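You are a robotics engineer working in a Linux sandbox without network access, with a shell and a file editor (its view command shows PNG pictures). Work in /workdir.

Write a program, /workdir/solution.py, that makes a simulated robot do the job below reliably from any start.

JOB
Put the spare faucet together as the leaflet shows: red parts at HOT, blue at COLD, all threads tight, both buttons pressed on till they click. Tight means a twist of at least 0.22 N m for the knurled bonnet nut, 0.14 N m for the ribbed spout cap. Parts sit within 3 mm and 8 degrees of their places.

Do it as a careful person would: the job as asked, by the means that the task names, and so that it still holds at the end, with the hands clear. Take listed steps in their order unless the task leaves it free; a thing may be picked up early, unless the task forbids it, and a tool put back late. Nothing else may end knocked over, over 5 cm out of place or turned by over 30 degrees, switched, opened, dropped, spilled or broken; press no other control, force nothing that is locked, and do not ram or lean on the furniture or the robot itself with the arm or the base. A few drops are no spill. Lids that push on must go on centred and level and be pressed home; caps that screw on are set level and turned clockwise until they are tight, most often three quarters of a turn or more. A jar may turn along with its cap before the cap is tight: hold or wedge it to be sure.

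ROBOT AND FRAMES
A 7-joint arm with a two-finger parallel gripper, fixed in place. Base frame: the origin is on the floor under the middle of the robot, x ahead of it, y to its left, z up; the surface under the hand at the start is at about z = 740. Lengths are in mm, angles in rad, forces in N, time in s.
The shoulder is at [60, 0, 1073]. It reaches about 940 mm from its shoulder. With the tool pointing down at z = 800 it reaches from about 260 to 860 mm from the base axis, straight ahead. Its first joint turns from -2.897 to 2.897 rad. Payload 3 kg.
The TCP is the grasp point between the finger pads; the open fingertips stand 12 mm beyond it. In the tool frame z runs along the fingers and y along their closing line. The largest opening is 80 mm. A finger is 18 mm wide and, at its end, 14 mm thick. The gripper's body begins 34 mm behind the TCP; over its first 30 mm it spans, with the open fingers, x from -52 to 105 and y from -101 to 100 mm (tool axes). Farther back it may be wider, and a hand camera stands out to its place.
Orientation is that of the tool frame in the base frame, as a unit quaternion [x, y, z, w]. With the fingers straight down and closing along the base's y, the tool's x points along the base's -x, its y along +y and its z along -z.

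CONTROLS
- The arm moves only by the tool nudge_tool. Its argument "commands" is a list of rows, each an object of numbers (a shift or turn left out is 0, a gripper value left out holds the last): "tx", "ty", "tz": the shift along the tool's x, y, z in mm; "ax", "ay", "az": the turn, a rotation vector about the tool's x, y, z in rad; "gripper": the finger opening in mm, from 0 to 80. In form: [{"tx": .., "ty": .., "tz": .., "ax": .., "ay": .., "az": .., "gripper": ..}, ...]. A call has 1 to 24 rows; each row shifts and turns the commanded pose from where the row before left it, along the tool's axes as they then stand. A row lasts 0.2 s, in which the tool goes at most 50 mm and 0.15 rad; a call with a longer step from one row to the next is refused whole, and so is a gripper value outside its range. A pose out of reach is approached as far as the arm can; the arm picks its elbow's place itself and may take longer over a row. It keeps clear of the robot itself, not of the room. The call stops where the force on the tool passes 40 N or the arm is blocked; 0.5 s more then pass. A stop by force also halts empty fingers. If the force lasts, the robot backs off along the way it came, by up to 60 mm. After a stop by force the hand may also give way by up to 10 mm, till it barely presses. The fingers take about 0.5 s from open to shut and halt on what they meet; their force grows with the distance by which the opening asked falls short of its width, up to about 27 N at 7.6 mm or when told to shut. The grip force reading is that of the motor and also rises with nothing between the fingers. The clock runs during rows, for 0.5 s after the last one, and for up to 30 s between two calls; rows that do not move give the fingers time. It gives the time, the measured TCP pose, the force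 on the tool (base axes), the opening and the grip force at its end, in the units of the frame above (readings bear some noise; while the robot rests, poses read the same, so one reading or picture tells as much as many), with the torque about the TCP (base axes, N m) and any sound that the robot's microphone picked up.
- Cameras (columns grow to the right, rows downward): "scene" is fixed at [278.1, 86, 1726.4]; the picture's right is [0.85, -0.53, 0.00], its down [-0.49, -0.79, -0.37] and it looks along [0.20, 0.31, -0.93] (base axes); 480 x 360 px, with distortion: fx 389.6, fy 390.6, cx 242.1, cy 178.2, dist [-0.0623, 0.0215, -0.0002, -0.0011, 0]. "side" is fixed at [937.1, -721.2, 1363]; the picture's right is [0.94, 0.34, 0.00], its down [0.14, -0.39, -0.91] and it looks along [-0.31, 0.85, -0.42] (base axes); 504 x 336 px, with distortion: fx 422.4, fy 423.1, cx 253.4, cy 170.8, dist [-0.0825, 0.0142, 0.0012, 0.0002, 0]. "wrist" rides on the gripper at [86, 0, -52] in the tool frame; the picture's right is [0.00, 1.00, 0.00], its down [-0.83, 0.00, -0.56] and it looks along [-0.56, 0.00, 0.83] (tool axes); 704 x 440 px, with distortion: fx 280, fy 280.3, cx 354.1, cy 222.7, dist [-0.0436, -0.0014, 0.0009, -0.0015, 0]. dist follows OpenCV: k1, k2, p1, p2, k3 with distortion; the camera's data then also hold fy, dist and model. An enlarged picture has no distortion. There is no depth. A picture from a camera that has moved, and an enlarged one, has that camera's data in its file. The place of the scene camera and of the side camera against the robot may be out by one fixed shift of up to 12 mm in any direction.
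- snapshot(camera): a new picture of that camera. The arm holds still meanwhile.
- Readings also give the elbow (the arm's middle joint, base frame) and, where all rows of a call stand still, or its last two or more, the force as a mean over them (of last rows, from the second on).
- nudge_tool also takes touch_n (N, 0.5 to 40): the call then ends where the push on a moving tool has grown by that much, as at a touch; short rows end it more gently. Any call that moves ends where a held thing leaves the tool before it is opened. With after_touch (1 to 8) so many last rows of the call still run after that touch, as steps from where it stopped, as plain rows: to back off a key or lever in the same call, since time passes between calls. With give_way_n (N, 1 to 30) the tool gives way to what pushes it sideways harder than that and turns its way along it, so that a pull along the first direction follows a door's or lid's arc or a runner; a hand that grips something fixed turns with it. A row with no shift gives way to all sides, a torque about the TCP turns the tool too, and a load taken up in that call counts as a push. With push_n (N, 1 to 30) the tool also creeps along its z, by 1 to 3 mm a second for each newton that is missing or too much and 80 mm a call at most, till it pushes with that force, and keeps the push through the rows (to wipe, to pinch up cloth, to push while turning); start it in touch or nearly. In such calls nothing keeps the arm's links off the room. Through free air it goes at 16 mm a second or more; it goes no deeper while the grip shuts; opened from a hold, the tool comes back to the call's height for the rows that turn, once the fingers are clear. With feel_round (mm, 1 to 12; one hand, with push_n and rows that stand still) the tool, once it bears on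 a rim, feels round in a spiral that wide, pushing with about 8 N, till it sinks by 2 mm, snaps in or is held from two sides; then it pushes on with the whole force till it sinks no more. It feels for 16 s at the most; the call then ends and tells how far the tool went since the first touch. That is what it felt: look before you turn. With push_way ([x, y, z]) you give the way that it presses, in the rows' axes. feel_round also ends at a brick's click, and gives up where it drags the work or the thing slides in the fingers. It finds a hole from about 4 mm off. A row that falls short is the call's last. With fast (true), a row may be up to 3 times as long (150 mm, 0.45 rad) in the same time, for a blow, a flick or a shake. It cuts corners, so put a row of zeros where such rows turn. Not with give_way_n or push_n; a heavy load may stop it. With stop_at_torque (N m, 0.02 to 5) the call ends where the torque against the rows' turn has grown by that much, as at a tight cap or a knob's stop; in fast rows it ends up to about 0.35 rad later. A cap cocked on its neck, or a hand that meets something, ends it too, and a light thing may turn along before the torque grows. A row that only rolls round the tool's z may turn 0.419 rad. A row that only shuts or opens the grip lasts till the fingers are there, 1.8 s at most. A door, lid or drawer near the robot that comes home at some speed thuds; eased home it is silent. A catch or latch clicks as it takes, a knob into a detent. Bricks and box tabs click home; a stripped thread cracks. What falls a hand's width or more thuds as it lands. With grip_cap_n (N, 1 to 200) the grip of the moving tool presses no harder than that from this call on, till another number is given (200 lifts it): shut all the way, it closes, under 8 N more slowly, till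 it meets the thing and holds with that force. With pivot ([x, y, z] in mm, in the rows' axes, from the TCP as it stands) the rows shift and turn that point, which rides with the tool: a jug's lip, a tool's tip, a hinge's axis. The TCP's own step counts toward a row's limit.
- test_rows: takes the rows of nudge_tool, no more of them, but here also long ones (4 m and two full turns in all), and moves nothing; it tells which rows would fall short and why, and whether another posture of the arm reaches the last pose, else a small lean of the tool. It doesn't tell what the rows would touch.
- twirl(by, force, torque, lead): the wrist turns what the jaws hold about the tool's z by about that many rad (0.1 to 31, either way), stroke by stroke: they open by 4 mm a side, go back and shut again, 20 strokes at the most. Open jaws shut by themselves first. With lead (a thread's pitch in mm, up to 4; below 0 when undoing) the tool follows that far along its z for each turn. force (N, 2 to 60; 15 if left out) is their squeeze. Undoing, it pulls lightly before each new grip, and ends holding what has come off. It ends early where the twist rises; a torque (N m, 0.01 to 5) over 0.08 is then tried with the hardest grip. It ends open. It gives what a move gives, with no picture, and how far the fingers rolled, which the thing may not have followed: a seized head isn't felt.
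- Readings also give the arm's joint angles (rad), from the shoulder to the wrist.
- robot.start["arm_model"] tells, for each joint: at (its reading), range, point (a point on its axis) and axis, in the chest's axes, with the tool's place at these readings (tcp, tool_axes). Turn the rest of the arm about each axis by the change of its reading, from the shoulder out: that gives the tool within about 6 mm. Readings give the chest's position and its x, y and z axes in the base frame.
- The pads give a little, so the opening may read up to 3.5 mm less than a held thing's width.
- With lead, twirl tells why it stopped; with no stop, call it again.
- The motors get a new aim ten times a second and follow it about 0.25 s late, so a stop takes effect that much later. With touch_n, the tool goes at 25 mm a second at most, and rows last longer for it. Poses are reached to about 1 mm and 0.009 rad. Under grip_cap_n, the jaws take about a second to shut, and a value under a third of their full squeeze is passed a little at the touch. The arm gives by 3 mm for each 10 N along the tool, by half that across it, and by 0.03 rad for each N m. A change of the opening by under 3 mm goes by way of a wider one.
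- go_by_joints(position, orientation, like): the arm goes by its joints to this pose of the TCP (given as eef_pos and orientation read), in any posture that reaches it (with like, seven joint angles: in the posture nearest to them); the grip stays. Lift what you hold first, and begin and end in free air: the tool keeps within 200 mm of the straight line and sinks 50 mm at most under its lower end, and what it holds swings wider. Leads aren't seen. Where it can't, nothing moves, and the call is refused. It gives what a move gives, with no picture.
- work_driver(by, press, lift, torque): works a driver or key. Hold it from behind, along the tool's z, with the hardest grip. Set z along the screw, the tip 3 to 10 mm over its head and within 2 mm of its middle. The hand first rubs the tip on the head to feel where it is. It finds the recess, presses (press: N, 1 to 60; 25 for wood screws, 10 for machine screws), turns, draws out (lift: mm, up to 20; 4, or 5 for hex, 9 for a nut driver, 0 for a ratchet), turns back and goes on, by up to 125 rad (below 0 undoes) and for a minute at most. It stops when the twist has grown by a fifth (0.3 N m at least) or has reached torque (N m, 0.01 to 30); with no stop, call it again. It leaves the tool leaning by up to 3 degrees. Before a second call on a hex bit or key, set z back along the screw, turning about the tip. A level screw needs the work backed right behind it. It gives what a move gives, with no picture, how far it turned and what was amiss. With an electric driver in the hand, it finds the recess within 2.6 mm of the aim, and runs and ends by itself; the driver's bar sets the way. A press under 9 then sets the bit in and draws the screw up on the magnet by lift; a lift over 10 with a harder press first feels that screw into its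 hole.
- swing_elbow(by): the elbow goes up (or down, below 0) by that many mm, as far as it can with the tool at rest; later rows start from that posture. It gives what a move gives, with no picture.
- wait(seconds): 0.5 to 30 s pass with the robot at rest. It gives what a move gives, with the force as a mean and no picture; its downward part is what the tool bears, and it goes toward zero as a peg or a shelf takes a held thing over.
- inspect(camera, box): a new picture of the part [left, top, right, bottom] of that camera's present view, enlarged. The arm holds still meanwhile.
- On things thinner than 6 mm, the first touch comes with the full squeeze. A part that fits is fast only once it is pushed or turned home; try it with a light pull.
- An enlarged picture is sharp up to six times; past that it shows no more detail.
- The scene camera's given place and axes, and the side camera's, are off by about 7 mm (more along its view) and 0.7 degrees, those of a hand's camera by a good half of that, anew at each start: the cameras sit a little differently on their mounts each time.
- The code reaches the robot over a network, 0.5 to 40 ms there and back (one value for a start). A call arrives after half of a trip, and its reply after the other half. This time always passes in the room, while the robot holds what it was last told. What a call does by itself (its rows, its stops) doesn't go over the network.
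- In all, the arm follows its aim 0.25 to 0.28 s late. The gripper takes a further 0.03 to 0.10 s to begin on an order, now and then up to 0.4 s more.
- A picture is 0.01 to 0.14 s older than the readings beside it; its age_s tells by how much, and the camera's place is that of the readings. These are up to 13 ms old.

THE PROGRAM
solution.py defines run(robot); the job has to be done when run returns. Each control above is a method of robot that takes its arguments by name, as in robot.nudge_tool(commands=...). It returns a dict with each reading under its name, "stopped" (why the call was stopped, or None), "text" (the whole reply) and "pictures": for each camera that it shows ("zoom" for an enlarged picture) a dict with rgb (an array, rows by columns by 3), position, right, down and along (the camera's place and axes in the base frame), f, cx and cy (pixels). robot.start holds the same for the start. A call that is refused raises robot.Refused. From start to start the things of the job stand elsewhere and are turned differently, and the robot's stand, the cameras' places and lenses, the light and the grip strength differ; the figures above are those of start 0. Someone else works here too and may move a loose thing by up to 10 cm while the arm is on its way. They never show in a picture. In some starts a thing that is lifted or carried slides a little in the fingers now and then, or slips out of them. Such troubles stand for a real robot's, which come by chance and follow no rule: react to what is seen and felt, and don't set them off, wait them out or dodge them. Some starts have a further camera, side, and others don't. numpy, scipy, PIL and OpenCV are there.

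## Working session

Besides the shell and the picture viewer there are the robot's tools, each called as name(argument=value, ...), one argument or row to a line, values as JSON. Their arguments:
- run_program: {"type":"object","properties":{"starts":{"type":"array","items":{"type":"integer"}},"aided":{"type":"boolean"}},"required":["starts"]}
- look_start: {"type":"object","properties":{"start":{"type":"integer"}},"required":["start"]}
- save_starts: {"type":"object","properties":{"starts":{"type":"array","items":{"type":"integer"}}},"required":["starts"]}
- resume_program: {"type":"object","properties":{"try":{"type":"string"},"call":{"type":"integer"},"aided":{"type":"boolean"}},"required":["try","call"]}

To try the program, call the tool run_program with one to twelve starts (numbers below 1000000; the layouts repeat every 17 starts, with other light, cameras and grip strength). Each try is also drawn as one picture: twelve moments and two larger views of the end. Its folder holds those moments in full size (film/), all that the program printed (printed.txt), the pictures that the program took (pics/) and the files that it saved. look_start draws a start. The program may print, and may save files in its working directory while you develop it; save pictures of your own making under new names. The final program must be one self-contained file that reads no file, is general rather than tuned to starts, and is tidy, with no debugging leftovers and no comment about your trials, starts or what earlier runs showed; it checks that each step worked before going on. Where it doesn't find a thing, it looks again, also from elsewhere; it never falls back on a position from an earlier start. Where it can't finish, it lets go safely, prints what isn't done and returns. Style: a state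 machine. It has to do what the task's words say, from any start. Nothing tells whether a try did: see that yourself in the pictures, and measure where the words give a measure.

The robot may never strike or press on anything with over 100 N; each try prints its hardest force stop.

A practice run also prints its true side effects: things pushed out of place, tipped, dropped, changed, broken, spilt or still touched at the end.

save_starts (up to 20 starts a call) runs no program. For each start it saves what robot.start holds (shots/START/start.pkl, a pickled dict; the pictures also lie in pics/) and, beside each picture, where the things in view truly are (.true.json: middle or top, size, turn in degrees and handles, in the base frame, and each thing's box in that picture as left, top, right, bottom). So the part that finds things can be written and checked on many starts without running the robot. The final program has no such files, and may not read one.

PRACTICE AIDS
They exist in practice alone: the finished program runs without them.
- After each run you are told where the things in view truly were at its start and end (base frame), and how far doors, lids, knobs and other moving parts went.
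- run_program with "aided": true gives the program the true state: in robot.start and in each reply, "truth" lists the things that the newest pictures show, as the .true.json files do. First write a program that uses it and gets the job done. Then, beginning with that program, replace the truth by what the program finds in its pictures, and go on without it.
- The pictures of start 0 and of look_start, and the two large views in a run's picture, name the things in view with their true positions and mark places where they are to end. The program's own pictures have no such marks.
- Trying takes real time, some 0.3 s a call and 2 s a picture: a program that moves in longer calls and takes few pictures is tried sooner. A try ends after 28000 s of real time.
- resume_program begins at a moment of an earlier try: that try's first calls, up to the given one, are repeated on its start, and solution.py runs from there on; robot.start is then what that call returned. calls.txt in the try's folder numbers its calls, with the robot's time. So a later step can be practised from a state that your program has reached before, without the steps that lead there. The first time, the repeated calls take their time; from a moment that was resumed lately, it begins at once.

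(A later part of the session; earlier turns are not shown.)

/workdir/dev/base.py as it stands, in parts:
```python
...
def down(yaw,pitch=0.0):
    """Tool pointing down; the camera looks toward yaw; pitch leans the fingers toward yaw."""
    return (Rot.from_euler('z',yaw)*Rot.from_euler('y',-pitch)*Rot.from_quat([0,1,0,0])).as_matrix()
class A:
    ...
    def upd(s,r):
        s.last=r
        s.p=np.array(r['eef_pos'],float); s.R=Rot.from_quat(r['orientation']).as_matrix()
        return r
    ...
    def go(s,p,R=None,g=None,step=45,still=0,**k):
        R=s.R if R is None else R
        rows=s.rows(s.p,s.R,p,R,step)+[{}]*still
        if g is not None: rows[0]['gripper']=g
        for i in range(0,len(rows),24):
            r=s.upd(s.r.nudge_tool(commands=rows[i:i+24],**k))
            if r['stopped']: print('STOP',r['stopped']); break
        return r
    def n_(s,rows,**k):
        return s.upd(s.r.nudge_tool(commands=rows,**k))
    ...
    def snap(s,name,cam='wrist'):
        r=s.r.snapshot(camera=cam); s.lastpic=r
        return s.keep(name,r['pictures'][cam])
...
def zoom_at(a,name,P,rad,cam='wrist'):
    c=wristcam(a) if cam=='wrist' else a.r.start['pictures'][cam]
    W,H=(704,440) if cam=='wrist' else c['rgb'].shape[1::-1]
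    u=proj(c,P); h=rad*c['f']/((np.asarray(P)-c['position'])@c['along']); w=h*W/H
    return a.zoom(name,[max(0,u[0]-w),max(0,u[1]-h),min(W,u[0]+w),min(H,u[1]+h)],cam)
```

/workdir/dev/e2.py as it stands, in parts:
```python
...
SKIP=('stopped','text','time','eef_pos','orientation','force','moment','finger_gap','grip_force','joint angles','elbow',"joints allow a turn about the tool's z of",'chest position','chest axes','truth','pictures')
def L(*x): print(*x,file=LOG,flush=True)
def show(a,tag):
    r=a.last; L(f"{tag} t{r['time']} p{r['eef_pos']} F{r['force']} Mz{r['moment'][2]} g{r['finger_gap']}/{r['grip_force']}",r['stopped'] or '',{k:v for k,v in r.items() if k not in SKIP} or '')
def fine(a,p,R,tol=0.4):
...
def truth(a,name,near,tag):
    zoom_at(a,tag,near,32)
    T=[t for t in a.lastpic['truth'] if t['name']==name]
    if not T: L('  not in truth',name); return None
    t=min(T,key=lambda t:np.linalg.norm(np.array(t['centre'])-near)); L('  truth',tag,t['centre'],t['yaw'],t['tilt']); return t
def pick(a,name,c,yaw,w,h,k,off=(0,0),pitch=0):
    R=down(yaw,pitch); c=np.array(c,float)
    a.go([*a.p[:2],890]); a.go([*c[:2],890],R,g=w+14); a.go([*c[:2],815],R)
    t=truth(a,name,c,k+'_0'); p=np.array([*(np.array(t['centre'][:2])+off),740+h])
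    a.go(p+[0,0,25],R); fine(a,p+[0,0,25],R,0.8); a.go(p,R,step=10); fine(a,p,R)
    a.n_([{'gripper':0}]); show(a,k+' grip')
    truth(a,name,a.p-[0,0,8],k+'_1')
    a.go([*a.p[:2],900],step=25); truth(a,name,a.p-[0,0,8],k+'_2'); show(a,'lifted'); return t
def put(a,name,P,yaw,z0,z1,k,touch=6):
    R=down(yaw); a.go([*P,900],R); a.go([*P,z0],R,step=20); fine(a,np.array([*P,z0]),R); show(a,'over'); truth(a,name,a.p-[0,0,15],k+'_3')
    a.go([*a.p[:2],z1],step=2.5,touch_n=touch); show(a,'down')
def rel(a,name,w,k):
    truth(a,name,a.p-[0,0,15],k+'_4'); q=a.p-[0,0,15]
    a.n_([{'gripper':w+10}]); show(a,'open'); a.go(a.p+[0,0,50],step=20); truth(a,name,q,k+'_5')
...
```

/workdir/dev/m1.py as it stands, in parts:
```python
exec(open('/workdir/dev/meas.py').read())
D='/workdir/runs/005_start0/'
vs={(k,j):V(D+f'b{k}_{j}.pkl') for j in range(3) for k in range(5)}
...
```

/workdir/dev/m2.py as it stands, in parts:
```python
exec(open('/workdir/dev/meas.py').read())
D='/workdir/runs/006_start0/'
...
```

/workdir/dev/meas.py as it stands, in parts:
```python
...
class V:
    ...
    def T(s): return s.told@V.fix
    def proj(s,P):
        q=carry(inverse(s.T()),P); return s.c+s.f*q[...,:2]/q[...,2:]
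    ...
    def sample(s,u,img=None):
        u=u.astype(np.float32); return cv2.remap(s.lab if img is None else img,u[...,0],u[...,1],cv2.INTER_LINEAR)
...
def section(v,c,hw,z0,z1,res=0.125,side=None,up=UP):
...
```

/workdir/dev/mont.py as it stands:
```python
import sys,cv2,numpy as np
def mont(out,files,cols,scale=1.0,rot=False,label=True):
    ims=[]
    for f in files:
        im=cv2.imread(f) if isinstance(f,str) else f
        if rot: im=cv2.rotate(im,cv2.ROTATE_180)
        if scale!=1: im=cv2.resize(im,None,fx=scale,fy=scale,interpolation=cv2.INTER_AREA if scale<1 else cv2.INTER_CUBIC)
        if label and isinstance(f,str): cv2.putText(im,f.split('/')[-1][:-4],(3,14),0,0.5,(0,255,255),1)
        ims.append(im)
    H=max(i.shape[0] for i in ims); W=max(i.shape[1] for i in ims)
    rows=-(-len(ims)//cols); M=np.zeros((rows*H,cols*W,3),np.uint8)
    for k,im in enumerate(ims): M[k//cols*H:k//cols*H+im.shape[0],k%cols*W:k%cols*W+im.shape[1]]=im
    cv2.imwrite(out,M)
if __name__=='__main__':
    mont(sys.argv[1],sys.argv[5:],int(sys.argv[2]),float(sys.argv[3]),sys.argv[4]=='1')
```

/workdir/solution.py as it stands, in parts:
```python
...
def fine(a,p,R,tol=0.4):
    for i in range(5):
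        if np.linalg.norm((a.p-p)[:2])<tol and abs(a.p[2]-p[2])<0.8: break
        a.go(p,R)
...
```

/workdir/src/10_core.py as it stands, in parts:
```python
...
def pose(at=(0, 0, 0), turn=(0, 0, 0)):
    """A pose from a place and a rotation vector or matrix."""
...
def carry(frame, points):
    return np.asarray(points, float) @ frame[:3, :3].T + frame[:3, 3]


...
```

```bash
cd /workdir; cat runs/008_start0/log.txt
```

```text
  truth seat_0 [404.0, 124.0, 745.0] -82.0 0
seat grip t13.2 p[405.0, 123.8, 756.5] F[-0.6, 0.2, 0.4] Mz-0.03 g16.3/27.5  {'mean force': [-0.28, -0.24, -0.08]}
  truth seat_1 [405.0, 124.0, 747.0] -83.0 1
  truth seat_2 [403.0, 124.0, 890.0] -83.0 1
lifted t14.9 p[403.6, 123.9, 899.8] F[0.2, 0.8, 1.4] Mz0.02 g16.3/26.9  
over t22.6 p[609.1, 153.5, 823.8] F[0.2, -0.8, -0.7] Mz0.01 g16.3/26.9  
  truth seat_3 [609.0, 154.0, 814.0] -158.0 1
down t24.1 p[609.6, 153.2, 818.5] F[-0.1, -0.6, 1.7] Mz0.03 g16.3/27.0 stopped in row 4: the force on the tool changed by as much as was asked; the commanded pose now lies on the row's line, as far along as the tool got {'stopped in row 4': "the force on the tool changed by as much as was asked; the commanded pose now lies on the row's line, as far along as the tool got"}
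  truth seat_4 [610.0, 153.0, 809.0] -158.0 1
open t25.1 p[609.7, 153.1, 818.5] F[-0.6, -0.2, 0.5] Mz-0.01 g27.2/0.1  {'mean force': [0.02, 0.0, -0.18]}
  truth seat_5 [610.0, 154.0, 789.0] -158.0 0
  truth cart_0 [569.0, 501.0, 763.0] -129.0 0
cart grip t39.1 p[569.6, 501.0, 767.3] F[-0.2, 0.9, -0.3] Mz0.02 g12.1/27.5  {'mean force': [-0.14, 0.23, -0.12]}
  truth cart_1 [570.0, 501.0, 764.0] -129.0 0
  truth cart_2 [569.0, 501.0, 897.0] -129.0 0
lifted t40.9 p[568.8, 500.9, 901.4] F[0.2, -0.9, -0.5] Mz0.01 g12.1/27.4  
over t47.6 p[609.9, 153.3, 835.7] F[0.2, 0.3, 0.1] Mz0.0 g12.1/27.3  
  truth cart_3 [610.0, 153.0, 832.0] 142.0 1
down t49.8 p[610.0, 154.1, 821.3] F[-0.4, -0.9, 1.0] Mz0.01 g12.1/26.7 stopped in row 7: the force on the tool changed by as much as was asked; the commanded pose now lies on the row's line, as far along as the tool got {'stopped in row 7': "the force on the tool changed by as much as was asked; the commanded pose now lies on the row's line, as far along as the tool got"}
  truth cart_4 [610.0, 154.0, 818.0] 142.0 0
open t50.8 p[609.3, 154.6, 821.5] F[-1.1, -0.5, -0.1] Mz0.0 g22.9/0.1  {'mean force': [0.13, -0.31, 0.15]}
  truth cart_5 [610.0, 154.0, 818.0] 142.0 0
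  truth nut_0 [541.0, 73.0, 747.0] 3.0 0
nut grip t62.0 p[541.0, 73.0, 754.4] F[-0.6, 0.3, -1.1] Mz0.01 g35.2/26.6  {'mean force': [-0.04, -0.12, 0.26]}
  truth nut_1 [541.0, 73.0, 747.0] 3.0 0
  truth nut_2 [541.0, 73.0, 895.0] 3.0 0
lifted t63.8 p[540.7, 73.3, 902.7] F[0.0, -0.5, 0.1] Mz0.01 g35.2/27.6  
over t69.8 p[610.1, 153.5, 850.6] F[-0.4, 0.1, -0.1] Mz0.01 g35.2/27.0  
  truth nut_3 [610.0, 153.0, 843.0] -42.0 0
down t73.5 p[609.2, 153.4, 818.2] F[0.3, 0.6, 0.4] Mz0.04 g35.1/26.2 stopped in row 15: the force on the tool changed by as much as was asked; the commanded pose now lies on the row's line, as far along as the tool got {'stopped in row 15': "the force on the tool changed by as much as was asked; the commanded pose now lies on the row's line, as far along as the tool got"}
  truth nut_a [610.0, 153.0, 810.0] -40.0 0
twirl t103.7 p[610.1, 153.7, 816.5] F[-0.7, -0.4, -1.1] Mz0.0 g54.0/0.0  {'mean force': [0.21, 0.19, -0.02], 'fingers rolled': 7.994, 'strokes': 4}
[0.758, 0.652, -0.003, 0.0]
  truth nut_b0 [610.0, 153.0, 809.0] -132.0 0
twirl t143.6 p[610.0, 153.2, 814.8] F[0.3, 0.4, 0.8] Mz0.0 g54.0/0.1  {'mean force': [0.26, 0.05, -0.2], 'fingers rolled': 7.994, 'strokes': 4}
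[0.151, 0.988, -0.004, -0.004]
  truth nut_b1 [610.0, 153.0, 807.0] 129.0 0
  truth nut_4 [610.0, 153.0, 807.0] 129.0 0
open t144.7 p[610.0, 153.2, 814.8] F[0.3, 0.2, 0.1] Mz-0.01 g46.2/0.1  {'mean force': [-0.12, -0.28, -0.31]}
  truth nut_5 [610.0, 153.0, 807.0] 129.0 0
  truth bell_0 [486.0, 314.0, 757.0] 82.0 0
bell grip t153.3 p[485.9, 313.9, 770.9] F[0.2, 0.4, -0.7] Mz-0.01 g44.1/26.3  {'mean force': [-0.11, -0.14, 0.01]}
  truth bell_1 [486.0, 314.0, 757.0] 81.0 0
  truth bell_2 [484.0, 314.0, 885.0] 81.0 0
lifted t155.1 p[484.5, 313.9, 899.3] F[-0.6, 0.0, -0.7] Mz-0.01 g44.1/27.1  
over t161.5 p[609.7, 153.8, 860.3] F[0.2, -0.6, 0.1] Mz-0.01 g44.1/27.1  
  truth bell_3 [609.0, 154.0, 846.0] 81.0 0
down t166.5 p[609.5, 153.3, 814.7] F[0.2, -0.1, 0.8] Mz-0.03 g44.1/27.1 stopped in row 21: the force on the tool changed by as much as was asked; the commanded pose now lies on the row's line, as far along as the tool got {'stopped in row 21': "the force on the tool changed by as much as was asked; the commanded pose now lies on the row's line, as far along as the tool got"}
  truth bell_4 [609.0, 153.0, 801.0] 81.0 0
open t167.4 p[609.5, 153.3, 814.7] F[-0.1, -0.5, 0.0] Mz0.02 g55.0/0.0  {'mean force': [0.3, -0.15, 0.34]}
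  truth bell_5 [609.0, 153.0, 801.0] 81.0 0
  truth stem [610.0, 153.0, 818.0] 142.0 0
  truth knob_0 [528.0, -3.0, 751.0] 104.0 0
knob grip t177.4 p[527.9, -3.0, 754.9] F[0.7, 0.4, 0.0] Mz0.01 g43.0/27.3  {'mean force': [0.0, 0.02, 0.06]}
  truth knob_1 [528.0, -3.0, 751.0] 105.0 0
  truth knob_2 [527.0, -2.0, 896.0] 105.0 0
lifted t179.2 p[527.3, -2.2, 900.1] F[-0.1, -0.1, -0.3] Mz-0.03 g43.0/27.2  
over t182.8 p[609.7, 153.1, 851.3] F[-0.9, -0.6, -1.1] Mz0.0 g43.0/26.6  
  truth knob_3 [610.0, 153.0, 847.0] 143.0 1
down t185.7 p[610.7, 153.0, 833.2] F[-0.6, 0.5, 0.4] Mz0.04 g43.0/27.2 stopped in row 10: the force on the tool changed by as much as was asked; the commanded pose now lies on the row's line, as far along as the tool got {'stopped in row 10': "the force on the tool changed by as much as was asked; the commanded pose now lies on the row's line, as far along as the tool got"}
  truth knob_4 [611.0, 153.0, 829.0] 143.0 1
open t186.7 p[610.7, 153.0, 833.2] F[1.0, -0.1, 1.1] Mz0.01 g54.0/0.0  {'mean force': [-0.05, -0.25, 0.11]}
  truth knob_5 [611.0, 153.0, 829.0] 143.0 0
  truth but_0 [393.0, 74.0, 747.0] -173.0 0
but grip t196.8 p[392.7, 74.2, 760.1] F[0.2, -1.2, -1.0] Mz0.03 g16.5/27.1  {'mean force': [0.36, 0.02, 0.33]}
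  truth but_1 [393.0, 74.0, 747.0] -172.0 0
  truth but_2 [393.0, 75.0, 887.0] -172.0 0
lifted t198.7 p[392.7, 74.6, 900.2] F[-0.5, -0.3, -0.1] Mz0.01 g16.5/27.2  
over t205.2 p[610.6, 152.9, 862.4] F[0.1, 0.1, 0.9] Mz0.02 g16.5/27.2  
  truth but_3 [610.0, 153.0, 849.0] -173.0 0
down t206.7 p[610.0, 153.3, 855.7] F[0.2, 0.1, 1.1] Mz0.03 g16.5/27.4 stopped in row 5: the force on the tool changed by as much as was asked; the commanded pose now lies on the row's line, as far along as the tool got {'stopped in row 5': "the force on the tool changed by as much as was asked; the commanded pose now lies on the row's line, as far along as the tool got"}
  truth but_4 [610.0, 153.0, 842.0] -173.0 0
open t207.7 p[610.0, 153.3, 855.7] F[0.6, 0.4, 0.4] Mz0.02 g27.6/0.1  {'mean force': [-0.08, 0.02, -0.13]}
  truth but_5 [610.0, 153.0, 843.0] -173.0 0
press t214.7 p[611.5, 154.3, 860.5] F[-3.8, -1.7, 17.6] Mz0.02 g0.2/21.9  {'heard': 'snap'}
  truth but_6 [610.0, 154.0, 841.0] -173.0 0
  truth div_0 [622.0, 71.0, 755.0] -9.0 0
div grip t230.8 p[622.2, 71.4, 771.7] F[-0.8, 0.3, -0.4] Mz-0.02 g11.1/26.8  {'mean force': [-0.07, -0.2, 0.15]}
  truth div_1 [622.0, 71.0, 755.0] -9.0 0
  truth div_2 [621.0, 71.0, 884.0] -9.0 0
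lifted t232.6 p[621.4, 70.8, 900.6] F[0.3, 0.3, 0.3] Mz-0.03 g11.1/27.0  
over t236.5 p[610.0, 254.7, 864.9] F[0.2, 0.0, -0.5] Mz-0.01 g11.1/26.7  
  truth div_3 [610.0, 255.0, 848.0] -99.0 1
down t239.2 p[610.3, 254.8, 844.2] F[0.1, 0.5, 0.2] Mz0.01 g11.1/26.9 stopped in row 10: the force on the tool changed by as much as was asked; the commanded pose now lies on the row's line, as far along as the tool got {'stopped in row 10': "the force on the tool changed by as much as was asked; the commanded pose now lies on the row's line, as far along as the tool got"}
  truth div_4 [610.0, 255.0, 828.0] -99.0 0
open t240.2 p[610.3, 254.8, 844.1] F[0.7, -0.1, 0.1] Mz0.01 g21.7/0.1  {'mean force': [0.02, -0.05, 0.03]}
  truth div_5 [610.0, 255.0, 823.0] -99.0 0
  truth ring_0 [386.0, 450.0, 744.0] 7.0 0
ring grip t254.0 p[386.8, 449.8, 754.0] F[0.5, 0.6, 0.0] Mz-0.01 g32.7/27.2  {'mean force': [-0.1, 0.07, -0.05]}
  truth ring_1 [387.0, 450.0, 745.0] 7.0 0
  truth ring_2 [385.0, 450.0, 891.0] 7.0 0
lifted t255.8 p[385.3, 449.0, 900.3] F[0.7, -0.1, -0.6] Mz0.02 g32.7/27.6  
over t261.7 p[610.0, 255.3, 839.4] F[0.2, -0.5, -0.9] Mz0.0 g32.7/27.4  
  truth ring_3 [611.0, 255.0, 830.0] -83.0 0
down t263.9 p[610.0, 254.9, 824.6] F[-1.2, 0.6, -0.8] Mz-0.02 g32.7/27.5 stopped in row 8: the force on the tool changed by as much as was asked; the commanded pose now lies on the row's line, as far along as the tool got {'stopped in row 8': "the force on the tool changed by as much as was asked; the commanded pose now lies on the row's line, as far along as the tool got"}
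  truth ring_4 [610.0, 255.0, 815.0] -82.0 2
open t264.9 p[610.7, 254.5, 824.6] F[0.7, 0.0, -0.3] Mz0.01 g43.9/0.1  {'mean force': [-0.39, 0.09, 0.0]}
  truth ring_5 [610.0, 255.0, 788.0] -82.0 0
  truth sp_0 [453.0, 225.0, 761.0] -79.0 12
sp grip t275.3 p[525.4, 238.9, 767.2] F[0.5, 0.0, 0.9] Mz0.01 g33.8/27.3  {'mean force': [0.03, -0.34, 0.89]}
  truth sp_1 [453.0, 225.0, 761.0] -79.0 12
  truth sp_2 [471.0, 227.0, 847.0] -78.0 51
lifted t277.1 p[524.3, 239.2, 899.2] F[0.9, -1.0, -1.7] Mz-0.02 g33.8/27.3  
weigh t279.6 p[524.4, 239.4, 899.2] F[-0.2, 0.2, -2.2] Mz0.0 g33.8/26.7  {'mean force': [0.11, 0.02, -1.4]}
[0.01, -0.11, 0.0]
over t285.8 p[610.0, 254.2, 850.8] F[2.7, 0.8, 25.3] Mz0.03 g33.1/27.0  {'stops so far': '1, the hardest at 40 N'}
  truth sp_3 [553.0, 240.0, 812.0] -84.0 54
down t286.5 p[609.9, 253.7, 849.6] F[0.0, 0.1, 1.8] Mz0.03 g33.1/26.9 stopped in row 1: the force on the tool changed by as much as was asked; the commanded pose now lies on the row's line, as far along as the tool got {'stops so far': '1, the hardest at 40 N', 'stopped in row 1': "the force on the tool changed by as much as was asked; the commanded pose now lies on the row's line, as far along as the tool got"}
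  truth sp_4 [553.0, 240.0, 812.0] -84.0 54
open t287.5 p[609.8, 253.7, 849.5] F[-0.6, 0.7, 0.3] Mz0.0 g44.3/0.1  {'mean force': [-0.27, 0.08, 0.05], 'stops so far': '1, the hardest at 40 N'}
  truth sp_5 [553.0, 240.0, 812.0] -84.0 54
  truth cap_0 [416.0, 520.0, 751.0] 48.0 0
cap grip t303.5 p[416.2, 519.3, 756.1] F[0.0, -0.3, 0.6] Mz0.01 g32.9/27.4  {'mean force': [-0.46, -0.21, 0.2], 'stops so far': '1, the hardest at 40 N'}
  truth cap_1 [416.0, 520.0, 752.0] 48.0 0
  truth cap_2 [416.0, 521.0, 895.0] 48.0 0
lifted t305.2 p[415.8, 520.6, 899.7] F[0.2, 0.5, -0.8] Mz-0.03 g32.9/26.5  {'stops so far': '1, the hardest at 40 N'}
over t315.1 p[609.7, 254.8, 855.5] F[0.0, 4.0, 21.5] Mz0.08 g33.1/27.4  {'stops so far': '3, the hardest at 42 N'}
  truth cap_3 [718.0, 121.0, 757.0] 36.0 89
down t316.3 p[610.5, 254.3, 855.1] F[-0.4, -0.3, 1.9] Mz0.01 g33.2/26.9 stopped in row 3: the force on the tool changed by as much as was asked; the commanded pose now lies on the row's line, as far along as the tool got {'stops so far': '3, the hardest at 42 N', 'stopped in row 3': "the force on the tool changed by as much as was asked; the commanded pose now lies on the row's line, as far along as the tool got"}
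  truth cap_a [718.0, 121.0, 757.0] 36.0 89
twirl t336.8 p[610.2, 254.3, 851.1] F[0.5, -0.3, 0.5] Mz0.04 g0.0/4.2 the grip shut on nothing {'mean force': [0.04, 0.03, 0.05], 'stops so far': '3, the hardest at 42 N', 'fingers rolled': 1.117, 'strokes': 2}
  truth cap_b0 [718.0, 121.0, 757.0] 36.0 89
twirl t338.9 p[610.2, 254.4, 851.1] F[0.0, -0.2, 0.7] Mz0.01 g0.0/4.2 the jaws are shut, and hold nothing {'mean force': [-0.48, 0.05, 0.13], 'stops so far': '3, the hardest at 42 N', 'fingers rolled': 0.0, 'strokes': 0}
  truth cap_b1 [718.0, 121.0, 757.0] 36.0 89
  truth cap_4 [718.0, 121.0, 757.0] 36.0 89
open t340.1 p[610.2, 254.3, 851.1] F[-0.1, -0.3, -0.2] Mz-0.01 g43.5/0.1  {'mean force': [-0.02, -0.13, -0.15], 'stops so far': '3, the hardest at 42 N'}
  truth cap_5 [718.0, 121.0, 757.0] 36.0 89
```

```bash
cd /workdir/runs/008_start0; grep -n twirl calls.txt | head -2; python3 ../../dev/mont.py ../../view/a.png 5 0.5 1 seat_2.png seat_3.png seat_5.png cart_3.png cart_5.png nut_3.png nut_a.png nut_5.png bell_3.png bell_5.png knob_2.png knob_3.png knob_5.png but_3.png but_6.png div_3.png div_5.png ring_3.png ring_5.png cap_2.png
```

```text
79:79 103.7 s twirl
81:81 143.6 s twirl
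```

View /workdir/view/a.png

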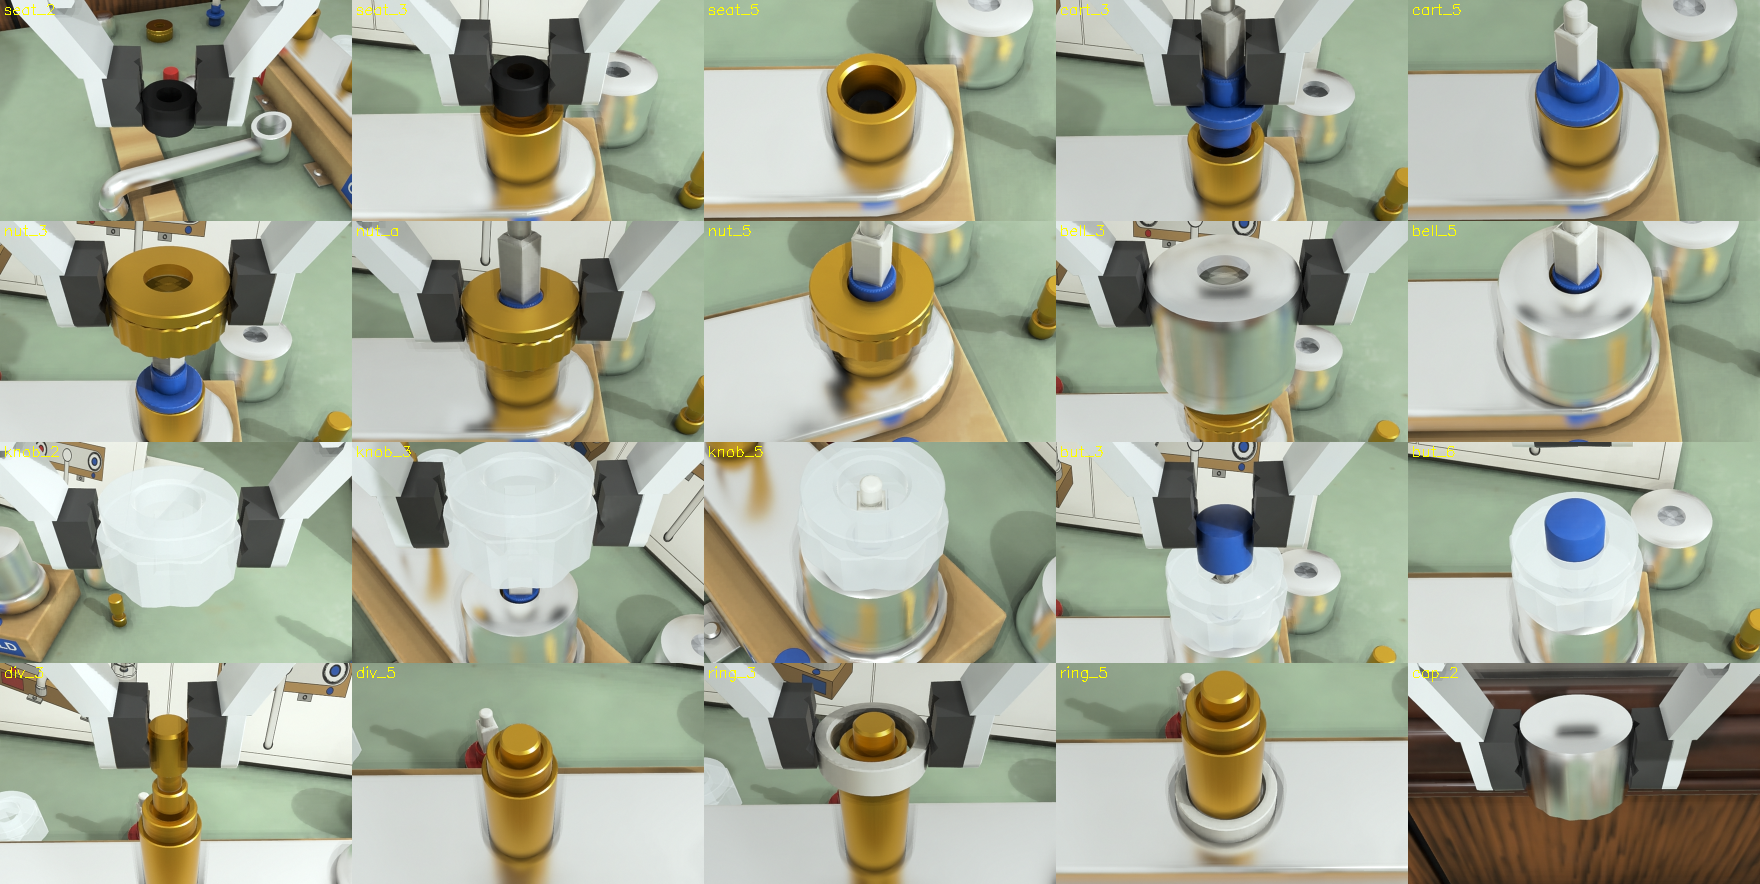

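```bash
cd /workdir; python3 - <<'E'
s=open('dev/e2.py').read()
s=s[:s.index('def run')].replace("r['stopped'] or '',{k:v for k,v in r.items() if k not in SKIP}","(r['stopped'] or '')[:130].replace('the force on the tool changed by as much as was asked; the commanded pose now lies on the row','TOUCH')[:130],{k:v for k,v in r.items() if k not in SKIP and not k.startswith('stopped')}")
open('dev/e2lib.py','w').write(s)
E
cat > dev/e3.py <<'E'
def run(robot):
    a=A(robot); C=(610,153.3); M=(609.9,255)
    n='knurled bonnet nut'
    for i in range(2):
        t=time.time(); a.upd(robot.twirl(by=16,force=15,torque=0.28,lead=1.4)); show(a,'twirl'); L(time.time()-t,a.last['joint angles']); truth(a,n,a.p-[0,0,10],f'nut_b{i}')
    a.n_([{'gripper':0}]); show(a,'grip')
    for i in range(4):
        a.n_([{'az':0.015},{},{}]); show(a,'twist')
        if abs(a.last['moment'][2])>0.28: break
    truth(a,n,a.p-[0,0,10],'nut_c')
    rel(a,n,36,'nut'); truth(a,'blue cartridge',np.array([*C,820]),'stem')
    n='chrome bell'; pick(a,n,[486,314,757],0,45,31,'bell'); put(a,n,C,0,860,810,'bell'); rel(a,n,45,'bell')
    n='brass diverter'; pick(a,n,[622,71,755],1.57,12,32,'div'); put(a,n,M,0,865,840,'div'); rel(a,n,12,'div')
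    n='nylon ring'; pick(a,n,[386,450,744],1.57,34,14,'ring'); put(a,n,M,0,839,808,'ring'); rel(a,n,34,'ring')
    n='swing spout'; y=np.radians(11); 
    # pad centre on the tube at x=78, z=35.7 of the spout
    ex=np.array([-.978,-.208]); ez=np.array([-.208,.978]); q=np.array([78.8,3.5])+78*ex+38.7*ez
    pick(a,n,[453,225,761],y,18,q[1],'sp',off=q[0]*np.array([np.cos(y),np.sin(y)]),pitch=np.radians(12))
    a.upd(robot.wait(seconds=2)); show(a,'weigh'); L(a.last['moment']); a.snap('sp_a')
    put(a,n,(M[0]-78,M[1]),0,880,826,'sp'); a.snap('sp_b'); rel(a,n,18,'sp')
    a.go([450,350,900],down(1.57))
    n='ribbed spout cap'; pick(a,n,[416,520,751],1.57,34,18,'cap'); a.go([450,350,900]); put(a,n,M,3.0,860,835,'cap'); truth(a,n,a.p-[0,0,10],'cap_a')
    for i in range(8):
        t=time.time()
        r=a.n_([{'az':0.25,'tz':0.055}]*18,stop_at_torque=0.1); show(a,'turn'); L(time.time()-t); truth(a,n,a.p-[0,0,10],f'cap_b{i}')
        if r['stopped']: break
        a.n_([{'gripper':44}]); a.n_([{'az':-0.409}]*11);  a.n_([{'gripper':0}])
    for i in range(14):
        a.n_([{'az':0.03},{},{}]); show(a,'twist')
        if abs(a.last['moment'][2])>0.24: break
    rel(a,n,34,'cap'); a.go([520,255,950],down(1.5)); zoom_at(a,'end',[580,220,800],100)
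E
cat dev/base.py dev/e2lib.py dev/e3.py > solution.py; sed -i "s/print('STOP',r\['stopped'\]); //" dev/base.py solution.py
```

```text
(no output)
```

resume_program(
  try="008_start0",
  call=81,
  aided=true,
)

```text
start 0: the program ran to its end; ended at 477 s after 190 calls; force stops 0; side effects: none; picture: runs/009_start0/film.png
truly, at the start (base frame, mm): rubber seat middle [662.0, 538.0, 745.0], turned 119.0 degrees; red cartridge middle [667.0, 271.0, 763.0], turned -68.0 degrees; chrome bell middle [486.0, 314.0, 757.0], turned 82.0 degrees; acrylic knob middle [682.0, 363.0, 751.0], turned 72.0 degrees; rubber seat middle [404.0, 124.0, 745.0], turned -82.0 degrees; blue cartridge middle [569.0, 501.0, 763.0], turned -129.0 degrees; chrome bell middle [683.0, 105.0, 757.0], turned -69.0 degrees; acrylic knob middle [528.0, -3.0, 751.0], turned 104.0 degrees; brass diverter middle [622.0, 71.0, 755.0], turned -9.0 degrees; nylon ring middle [386.0, 450.0, 744.0], turned 7.0 degrees; swing spout middle [453.0, 225.0, 761.0], turned -79.0 degrees; knurled bonnet nut middle [487.0, 489.0, 747.0], turned 132.0 degrees; red button middle [473.0, 381.0, 747.0], turned 127.0 degrees; knurled bonnet nut middle [541.0, 73.0, 747.0], turned 3.0 degrees; blue button middle [393.0, 74.0, 747.0], turned -173.0 degrees; ribbed spout cap middle [416.0, 520.0, 751.0], turned 48.0 degrees
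truly, at the end (base frame, mm): rubber seat middle [662.0, 538.0, 745.0], turned 119.0 degrees; red cartridge middle [667.0, 271.0, 763.0], turned -68.0 degrees; chrome bell middle [609.0, 153.0, 801.0], turned 81.0 degrees; acrylic knob middle [682.0, 363.0, 751.0], turned 72.0 degrees; rubber seat middle [610.0, 153.0, 789.0], turned -158.0 degrees; blue cartridge middle [610.0, 153.0, 817.0], turned 142.0 degrees; chrome bell middle [683.0, 105.0, 757.0], turned -69.0 degrees; acrylic knob middle [528.0, -3.0, 751.0], turned 104.0 degrees; brass diverter middle [610.0, 255.0, 823.0], turned -99.0 degrees; nylon ring middle [610.0, 255.0, 789.0], turned -84.0 degrees; swing spout middle [536.0, 255.0, 824.0], turned -90.0 degrees; knurled bonnet nut middle [487.0, 489.0, 747.0], turned 132.0 degrees; red button middle [473.0, 381.0, 747.0], turned 127.0 degrees; knurled bonnet nut middle [610.0, 153.0, 806.0], turned -57.0 degrees; blue button middle [393.0, 74.0, 747.0], turned -173.0 degrees; ribbed spout cap middle [610.0, 255.0, 836.0], turned 130.0 degrees
```

```bash
cd /workdir; ls runs; grep -v -E "^lifted|^over|^open|truth (bell|div|ring)_[0123]|^(bell|div|ring) grip" runs/009*/log.txt | sed "s/{'mean force': \[[^]]*\]}//; s/'s line, as far along as the tool got//"
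```

```text
003_start0
004_start0
005_start0
006_start0
007_start0
008_start0
009_start0
twirl t213.6 p[609.4, 152.3, 816.3] F[-0.5, 0.3, 0.5] Mz0.01 g53.9/0.1  {'mean force': [0.04, -0.01, -0.01], 'fingers rolled': 14.312, 'strokes': 8}
75.69589376449585 [0.672, 0.525, -0.387, 2.117, 0.346, 0.576, 2.082]
  truth nut_b0 [610.0, 153.0, 806.0] -55.0 0
twirl t283.9 p[609.1, 151.7, 819.4] F[-1.1, -0.2, -0.1] Mz-0.01 g53.9/0.0  {'mean force': [0.05, -0.21, 0.15], 'fingers rolled': 15.708, 'strokes': 6}
61.17693638801575 [0.682, 0.517, -0.396, 2.128, 0.351, 0.564, 2.07]
  truth nut_b1 [610.0, 153.0, 806.0] -57.0 0
grip t284.9 p[609.1, 151.7, 819.4] F[0.0, -0.2, 0.2] Mz0.01 g34.4/27.0  
twist t286.0 p[609.1, 151.8, 819.4] F[2.4, -1.3, 0.6] Mz0.34 g34.4/27.5  
  truth nut_c [610.0, 153.0, 806.0] -57.0 0
  truth nut_4 [610.0, 153.0, 806.0] -57.0 0
  truth nut_5 [610.0, 153.0, 806.0] -57.0 0
  truth stem [610.0, 153.0, 817.0] 142.0 0
down t312.8 p[609.2, 153.0, 815.0] F[-0.6, 0.5, 0.2] Mz0.0 g44.0/27.2 stopped in row 20: TOUCH's line, as far al 
  truth bell_4 [609.0, 153.0, 801.0] 81.0 0
  truth bell_5 [609.0, 153.0, 801.0] 81.0 0
down t339.5 p[610.1, 254.4, 844.4] F[-1.0, 0.7, 1.0] Mz-0.01 g11.1/27.1 stopped in row 10: TOUCH's line, as far al 
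  truth div_4 [610.0, 255.0, 827.0] -99.0 1
  truth div_5 [610.0, 255.0, 823.0] -99.0 0
down t364.8 p[610.1, 255.3, 806.6] F[0.1, 1.3, 0.2] Mz0.01 g32.9/27.0  
  truth ring_4 [610.0, 255.0, 797.0] -83.0 0
  truth ring_5 [610.0, 255.0, 788.0] -83.0 0
  truth sp_0 [453.0, 225.0, 761.0] -79.0 12
sp grip t374.6 p[447.5, 223.6, 765.2] F[-0.8, -0.2, 1.0] Mz0.05 g16.6/27.0  
  truth sp_1 [453.0, 225.0, 761.0] -79.0 12
  truth sp_2 [453.0, 224.0, 897.0] -79.0 12
weigh t379.0 p[447.2, 223.4, 900.9] F[0.1, -1.2, -1.4] Mz-0.02 g16.6/26.9  
[0.0, -0.01, -0.02]
  truth sp_3 [538.0, 255.0, 874.0] -89.0 2
down t389.9 p[532.2, 254.9, 831.0] F[-0.6, -0.8, -1.2] Mz0.01 g16.6/26.8 stopped in row 22: TOUCH's line, as far al 
  truth sp_4 [537.0, 255.0, 826.0] -90.0 2
  truth sp_5 [536.0, 255.0, 824.0] -90.0 2
  truth cap_0 [416.0, 520.0, 751.0] 48.0 0
cap grip t405.5 p[415.8, 520.0, 757.3] F[0.1, -0.3, 0.0] Mz0.01 g33.1/27.0  
  truth cap_1 [416.0, 520.0, 752.0] 48.0 0
  truth cap_2 [416.0, 520.0, 895.0] 48.0 0
  truth cap_3 [610.0, 254.0, 855.0] 130.0 0
down t418.5 p[610.1, 255.1, 845.8] F[-1.2, 0.6, 0.9] Mz0.01 g32.8/27.4 stopped in row 9: TOUCH's line, as far alo 
  truth cap_a [610.0, 255.0, 840.0] 130.0 0
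turn t422.7 p[609.9, 255.1, 845.0] F[-0.7, 5.8, -0.7] Mz0.01 g32.8/26.9  
5.12330961227417
  truth cap_b0 [610.0, 255.0, 839.0] -129.0 0
turn t432.8 p[610.0, 255.2, 843.8] F[-1.2, 4.2, 2.0] Mz0.05 g33.4/27.3  
5.110727071762085
  truth cap_b1 [610.0, 255.0, 838.0] -27.0 0
turn t442.1 p[610.0, 255.8, 841.1] F[-0.6, 3.5, 0.4] Mz-0.01 g32.7/26.9  
5.499390125274658
  truth cap_b2 [610.0, 255.0, 837.0] 79.0 0
turn t451.4 p[610.0, 255.1, 840.3] F[-4.0, 1.4, 3.4] Mz-0.04 g33.4/26.9  
4.511554002761841
  truth cap_b3 [610.0, 255.0, 836.0] -180.0 0
turn t458.8 p[610.0, 254.7, 839.3] F[1.4, 0.3, -0.3] Mz-0.02 g32.8/26.1 stopped in row 4: the torque grew by the amount asked; the commanded pose is now the measured one 
1.717092752456665
  truth cap_b4 [610.0, 255.0, 836.0] 148.0 0
twist t459.9 p[610.0, 254.7, 839.2] F[0.2, -0.1, 0.0] Mz0.11 g32.8/26.6  
twist t461.1 p[610.0, 254.7, 839.2] F[1.0, -1.4, 0.1] Mz0.16 g32.8/26.2  
twist t462.2 p[610.0, 254.7, 839.2] F[-0.3, -0.2, -0.2] Mz0.17 g32.8/26.3  
twist t463.4 p[610.0, 254.7, 839.2] F[0.1, 0.4, -1.2] Mz0.18 g32.8/26.0  
twist t464.5 p[610.1, 254.7, 839.2] F[-0.9, -0.6, 2.3] Mz0.19 g32.8/26.3  
twist t465.6 p[610.1, 254.6, 839.2] F[-0.6, 0.3, 2.8] Mz0.18 g32.8/26.5  
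twist t466.8 p[610.1, 254.6, 839.2] F[0.0, -0.3, 0.3] Mz0.19 g32.7/26.5  
twist t467.9 p[610.0, 254.8, 839.2] F[-0.6, -2.8, 0.9] Mz0.2 g32.7/25.8  
twist t469.0 p[610.0, 254.8, 839.2] F[0.2, -3.7, 0.5] Mz0.2 g32.7/26.3  
twist t470.2 p[609.9, 254.8, 839.2] F[0.3, -1.4, -0.6] Mz0.21 g32.7/25.5  
twist t471.3 p[609.9, 254.8, 839.1] F[1.1, -0.5, 0.2] Mz0.17 g32.7/25.4  
twist t472.4 p[609.9, 254.8, 839.1] F[-0.3, -0.4, 0.5] Mz0.2 g32.7/26.4  
twist t473.6 p[610.0, 254.8, 839.1] F[-0.4, 0.5, 0.0] Mz0.42 g32.7/26.0  
  truth cap_4 [610.0, 255.0, 836.0] 130.0 0
  truth cap_5 [610.0, 255.0, 836.0] 130.0 0
```

```bash
cd /workdir; cat > dev/e3.py <<'E'
def run(robot):
    a=A(robot); C=(610,153.3); M=(609.9,255)
    nut=a.p[1]<200 and a.p[2]<830
    n,P,w=('knurled bonnet nut',np.array([*C,814]),36) if nut else ('ribbed spout cap',np.array([*M,840]),34)
    a.go(P+[0,0,0 if nut else 60],down(2.5),g=w+10); fine(a,P,down(2.5)); a.n_([{'gripper':0}])
    r=a.n_([{'az':0.25,'tz':0.055 if nut else 0}]*18,stop_at_torque=0.1); show(a,'turn'); truth(a,n,a.p-[0,0,10],'a')
    for k in range(4):
        out=[]
        for i in range(8):
            r=a.n_([{'az':0.03},{},{}]); out.append((r['moment'][2],r.get('heard')) if 'heard' in r else r['moment'][2])
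        L(out); truth(a,n,a.p-[0,0,10],'a')
    for k in range(3):
        out=[]
        for i in range(8):
            r=a.n_([{'az':-0.03},{},{}]); out.append((r['moment'][2],r.get('heard')) if 'heard' in r else r['moment'][2])
        L(out); truth(a,n,a.p-[0,0,10],'a')
E
cat dev/base.py dev/e2lib.py dev/e3.py > solution.py; tail -2 runs/009*/calls.txt
```

```text
270 477.1 s nudge_tool
271 477.1 s inspect
```

resume_program(
  try="008_start0",
  call=81,
  aided=true,
)

```text
start 0: the program ran to its end; ended at 222 s after 72 calls; force stops 0; side effects: mixer cold nut is still touched; picture: runs/010_start0/film.png
truly, at the start (base frame, mm): rubber seat middle [662.0, 538.0, 745.0], turned 119.0 degrees; red cartridge middle [667.0, 271.0, 763.0], turned -68.0 degrees; chrome bell middle [486.0, 314.0, 757.0], turned 82.0 degrees; acrylic knob middle [682.0, 363.0, 751.0], turned 72.0 degrees; rubber seat middle [404.0, 124.0, 745.0], turned -82.0 degrees; blue cartridge middle [569.0, 501.0, 763.0], turned -129.0 degrees; chrome bell middle [683.0, 105.0, 757.0], turned -69.0 degrees; acrylic knob middle [528.0, -3.0, 751.0], turned 104.0 degrees; brass diverter middle [622.0, 71.0, 755.0], turned -9.0 degrees; nylon ring middle [386.0, 450.0, 744.0], turned 7.0 degrees; swing spout middle [453.0, 225.0, 761.0], turned -79.0 degrees; knurled bonnet nut middle [487.0, 489.0, 747.0], turned 132.0 degrees; red button middle [473.0, 381.0, 747.0], turned 127.0 degrees; knurled bonnet nut middle [541.0, 73.0, 747.0], turned 3.0 degrees; blue button middle [393.0, 74.0, 747.0], turned -173.0 degrees; ribbed spout cap middle [416.0, 520.0, 751.0], turned 48.0 degrees
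truly, at the end (base frame, mm): rubber seat middle [662.0, 538.0, 745.0], turned 119.0 degrees; red cartridge middle [667.0, 271.0, 763.0], turned -68.0 degrees; chrome bell middle [486.0, 314.0, 757.0], turned 82.0 degrees; acrylic knob middle [682.0, 363.0, 751.0], turned 72.0 degrees; blue cartridge middle [610.0, 153.0, 817.0], turned 142.0 degrees; chrome bell middle [683.0, 105.0, 757.0], turned -69.0 degrees; acrylic knob middle [528.0, -3.0, 751.0], turned 104.0 degrees; brass diverter middle [622.0, 71.0, 755.0], turned -9.0 degrees; nylon ring middle [386.0, 450.0, 744.0], turned 7.0 degrees; swing spout middle [453.0, 225.0, 761.0], turned -79.0 degrees; knurled bonnet nut middle [487.0, 489.0, 747.0], turned 132.0 degrees; red button middle [473.0, 381.0, 747.0], turned 127.0 degrees; knurled bonnet nut middle [610.0, 153.0, 806.0], turned -34.0 degrees; blue button middle [393.0, 74.0, 747.0], turned -173.0 degrees; ribbed spout cap middle [416.0, 520.0, 751.0], turned 48.0 degrees; wooden spout rest middle [410.0, 254.0, 760.0], turned 0.0 degrees
```

```bash
cd /workdir; cat runs/010*/log.txt
```

```text
turn t156.2 p[609.9, 153.6, 812.9] F[0.0, -0.6, 0.7] Mz0.03 g35.0/26.9 stopped in row 14: the torque grew by the amount asked; the commanded pose is now the measured one 
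  truth a [610.0, 153.0, 806.0] -41.0 0
[0.13, 0.05, 0.16, 0.1, 0.24, 0.22, 0.16, 0.32]
  truth a [610.0, 153.0, 806.0] -52.0 0
[0.32, 0.17, 0.15, 0.22, 0.07, 0.1, 0.1, 0.03]
  truth a [610.0, 153.0, 806.0] -53.0 0
[0.12, 0.0, -0.03, 0.08, 0.21, 0.25, 0.19, 0.21]
  truth a [610.0, 153.0, 806.0] -53.0 0
[0.16, 0.23, 0.09, 0.1, 0.05, 0.09, -0.04, -0.01]
  truth a [610.0, 153.0, 806.0] -54.0 0
[-0.22, -0.2, -0.2, -0.17, -0.21, -0.11, -0.11, -0.09]
  truth a [610.0, 153.0, 806.0] -52.0 0
[-0.06, -0.07, -0.02, -0.12, -0.17, -0.18, -0.15, -0.09]
  truth a [610.0, 153.0, 806.0] -48.0 0
[-0.06, -0.06, -0.09, -0.06, -0.08, -0.08, -0.01, 0.01]
  truth a [610.0, 153.0, 806.0] -34.0 0
```

```bash
cd /workdir; cat > dev/e3.py <<'E'
def run(robot):
    a=A(robot); C=(610,153.3); M=(609.9,255)
    n,w='knurled bonnet nut',36
    for z,sp,lims in ((813,0.25,(0.1,)),(812,0.03,(0.2,0.3,0.4,0.5)),(812,0.1,(0.4,0.55,0.7)),(808,0.1,(0.4,0.55,0.7,0.9))):
        P=np.array([*C,z]); a.n_([{'gripper':w+10}]); a.go(P,down(2.5)); fine(a,P,down(2.5))
        for lim in lims:
            a.n_([{'gripper':w+8}]); a.n_([{'gripper':0}]); m=a.last['moment'][2]; R0=a.R
            r=a.n_([{'az':sp,'tz':0.055*(sp>0.2)}]*(24 if sp<0.05 else 18 if sp>0.2 else 10),stop_at_torque=lim)
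            L(z,sp,lim,'m0',m,'turned',Rot.from_matrix(R0.T@a.R).as_rotvec()[2].round(2),r['moment'][2],r['finger_gap'],(r['stopped'] or '')[:18],r.get('heard')); truth(a,n,a.p-[0,0,10],'a')
    a.n_([{'gripper':w+10}])
E
cat dev/base.py dev/e2lib.py dev/e3.py > solution.py
```

```text
(no output)
```

resume_program(
  try="008_start0",
  call=81,
  aided=true,
)

```text
start 0: the program ran to its end; ended at 253 s after 76 calls; force stops 0; side effects: none; picture: runs/011_start0/film.png
truly, at the start (base frame, mm): rubber seat middle [662.0, 538.0, 745.0], turned 119.0 degrees; red cartridge middle [667.0, 271.0, 763.0], turned -68.0 degrees; chrome bell middle [486.0, 314.0, 757.0], turned 82.0 degrees; acrylic knob middle [682.0, 363.0, 751.0], turned 72.0 degrees; rubber seat middle [404.0, 124.0, 745.0], turned -82.0 degrees; blue cartridge middle [569.0, 501.0, 763.0], turned -129.0 degrees; chrome bell middle [683.0, 105.0, 757.0], turned -69.0 degrees; acrylic knob middle [528.0, -3.0, 751.0], turned 104.0 degrees; brass diverter middle [622.0, 71.0, 755.0], turned -9.0 degrees; nylon ring middle [386.0, 450.0, 744.0], turned 7.0 degrees; swing spout middle [453.0, 225.0, 761.0], turned -79.0 degrees; knurled bonnet nut middle [487.0, 489.0, 747.0], turned 132.0 degrees; red button middle [473.0, 381.0, 747.0], turned 127.0 degrees; knurled bonnet nut middle [541.0, 73.0, 747.0], turned 3.0 degrees; blue button middle [393.0, 74.0, 747.0], turned -173.0 degrees; ribbed spout cap middle [416.0, 520.0, 751.0], turned 48.0 degrees
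truly, at the end (base frame, mm): rubber seat middle [662.0, 538.0, 745.0], turned 119.0 degrees; red cartridge middle [667.0, 271.0, 763.0], turned -68.0 degrees; chrome bell middle [486.0, 314.0, 757.0], turned 82.0 degrees; acrylic knob middle [682.0, 363.0, 751.0], turned 72.0 degrees; blue cartridge middle [610.0, 153.0, 817.0], turned 142.0 degrees; chrome bell middle [683.0, 105.0, 757.0], turned -69.0 degrees; acrylic knob middle [528.0, -3.0, 751.0], turned 104.0 degrees; brass diverter middle [622.0, 71.0, 755.0], turned -9.0 degrees; nylon ring middle [386.0, 450.0, 744.0], turned 7.0 degrees; swing spout middle [453.0, 225.0, 761.0], turned -79.0 degrees; knurled bonnet nut middle [487.0, 489.0, 747.0], turned 132.0 degrees; red button middle [473.0, 381.0, 747.0], turned 127.0 degrees; knurled bonnet nut middle [610.0, 153.0, 806.0], turned -56.0 degrees; blue button middle [393.0, 74.0, 747.0], turned -173.0 degrees; ribbed spout cap middle [416.0, 520.0, 751.0], turned 48.0 degrees; wooden spout rest middle [410.0, 254.0, 760.0], turned 0.0 degrees
```

```bash
cd /workdir; cat runs/011*/log.txt | paste - -
```

```text
813 0.25 0.1 m0 0.0 turned 3.07 -0.14 34.8 stopped in row 14: None	  truth a [610.0, 153.0, 806.0] -44.0 0
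812 0.03 0.2 m0 0.02 turned 0.09 0.07 35.0 stopped in row 4:  None	  truth a [610.0, 153.0, 806.0] -49.0 0
812 0.03 0.3 m0 -0.01 turned 0.03 -0.02 35.2 stopped in row 3:  None	  truth a [610.0, 153.0, 806.0] -51.0 0
812 0.03 0.4 m0 0.06 turned 0.72 -0.01 34.9  None	  truth a [610.0, 153.0, 806.0] -53.0 0
812 0.03 0.5 m0 -0.1 turned 0.71 0.14 35.1  None	  truth a [610.0, 153.0, 806.0] -54.0 0
812 0.1 0.4 m0 0.02 turned 1.0 0.19 35.2  None	  truth a [610.0, 153.0, 806.0] -54.0 0
812 0.1 0.55 m0 -0.05 turned 1.0 0.03 35.0  None	  truth a [610.0, 153.0, 806.0] -54.0 0
812 0.1 0.7 m0 -0.08 turned 1.0 0.12 35.3  None	  truth a [610.0, 153.0, 806.0] -54.0 0
808 0.1 0.4 m0 -0.06 turned 0.99 0.36 35.5  None	  truth a [610.0, 153.0, 806.0] -55.0 0
808 0.1 0.55 m0 -0.01 turned 1.0 0.06 35.5  None	  truth a [610.0, 153.0, 806.0] -55.0 0
808 0.1 0.7 m0 -0.04 turned 0.99 0.29 35.7  None	  truth a [610.0, 153.0, 806.0] -55.0 0
808 0.1 0.9 m0 0.15 turned 1.0 0.05 35.1  None	  truth a [610.0, 153.0, 806.0] -56.0 0
```

```bash
cd /workdir; cat > dev/m3.py <<'E'
exec(open('/workdir/dev/meas.py').read())
D='/workdir/runs/005_start0/'
# wall: colour along rays in the plane x=450, drawn in (y,z)
ims=[]
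for n in ('wall0','wall1','wall2'):
    v=V(D+n+'.pkl'); Y,Z=np.meshgrid(np.arange(560,660,.5),np.arange(1020,860,-.5)); acc=0
    for x in np.arange(430,470,3): acc=acc+v.sample(v.proj(np.stack([0*Y+x,Y,Z],-1)))[...,0]
    g=abs(np.gradient(acc,axis=0)); ims.append(np.clip(g*25,0,255).astype(np.uint8))
w=np.stack(ims,-1)
for y in range(560,660,20): cv2.putText(w,str(y),((y-560)*2,12),0,.35,(0,255,255)); cv2.line(w,((y-560)*2,0),((y-560)*2,999),(90,90,90))
for z in range(880,1020,20): cv2.putText(w,str(z),(0,(1020-z)*2),0,.35,(0,255,255))
out=[cv2.resize(w,None,fx=1.5,fy=1.5)]
fix=V.fix; V.fix=np.eye(4)
for n,side,org in (('hand6',0,[0,0,0]),('hand0',1,[-52,0,0]),('hand5',1,[20,0,0])):
    v=V(D+n+'.pkl'); T=pose(v.p['tcp'],v.p['R'])
    out.append(section(v,carry(T,org),130,-30,170,0.4,side=T[:3,side],up=-T[:3,2]))
out.append(cv2.imread('/workdir/runs/009_start0/sp_b.png')[::-1,::-1][:,27:-27])
out.append(cv2.imread('/workdir/runs/009_start0/end.png')[::-1,::-1][:,27:-27])
mont('/workdir/view/a.png',out,3)
E
python3 dev/m3.py
```

```text
(no output)
```

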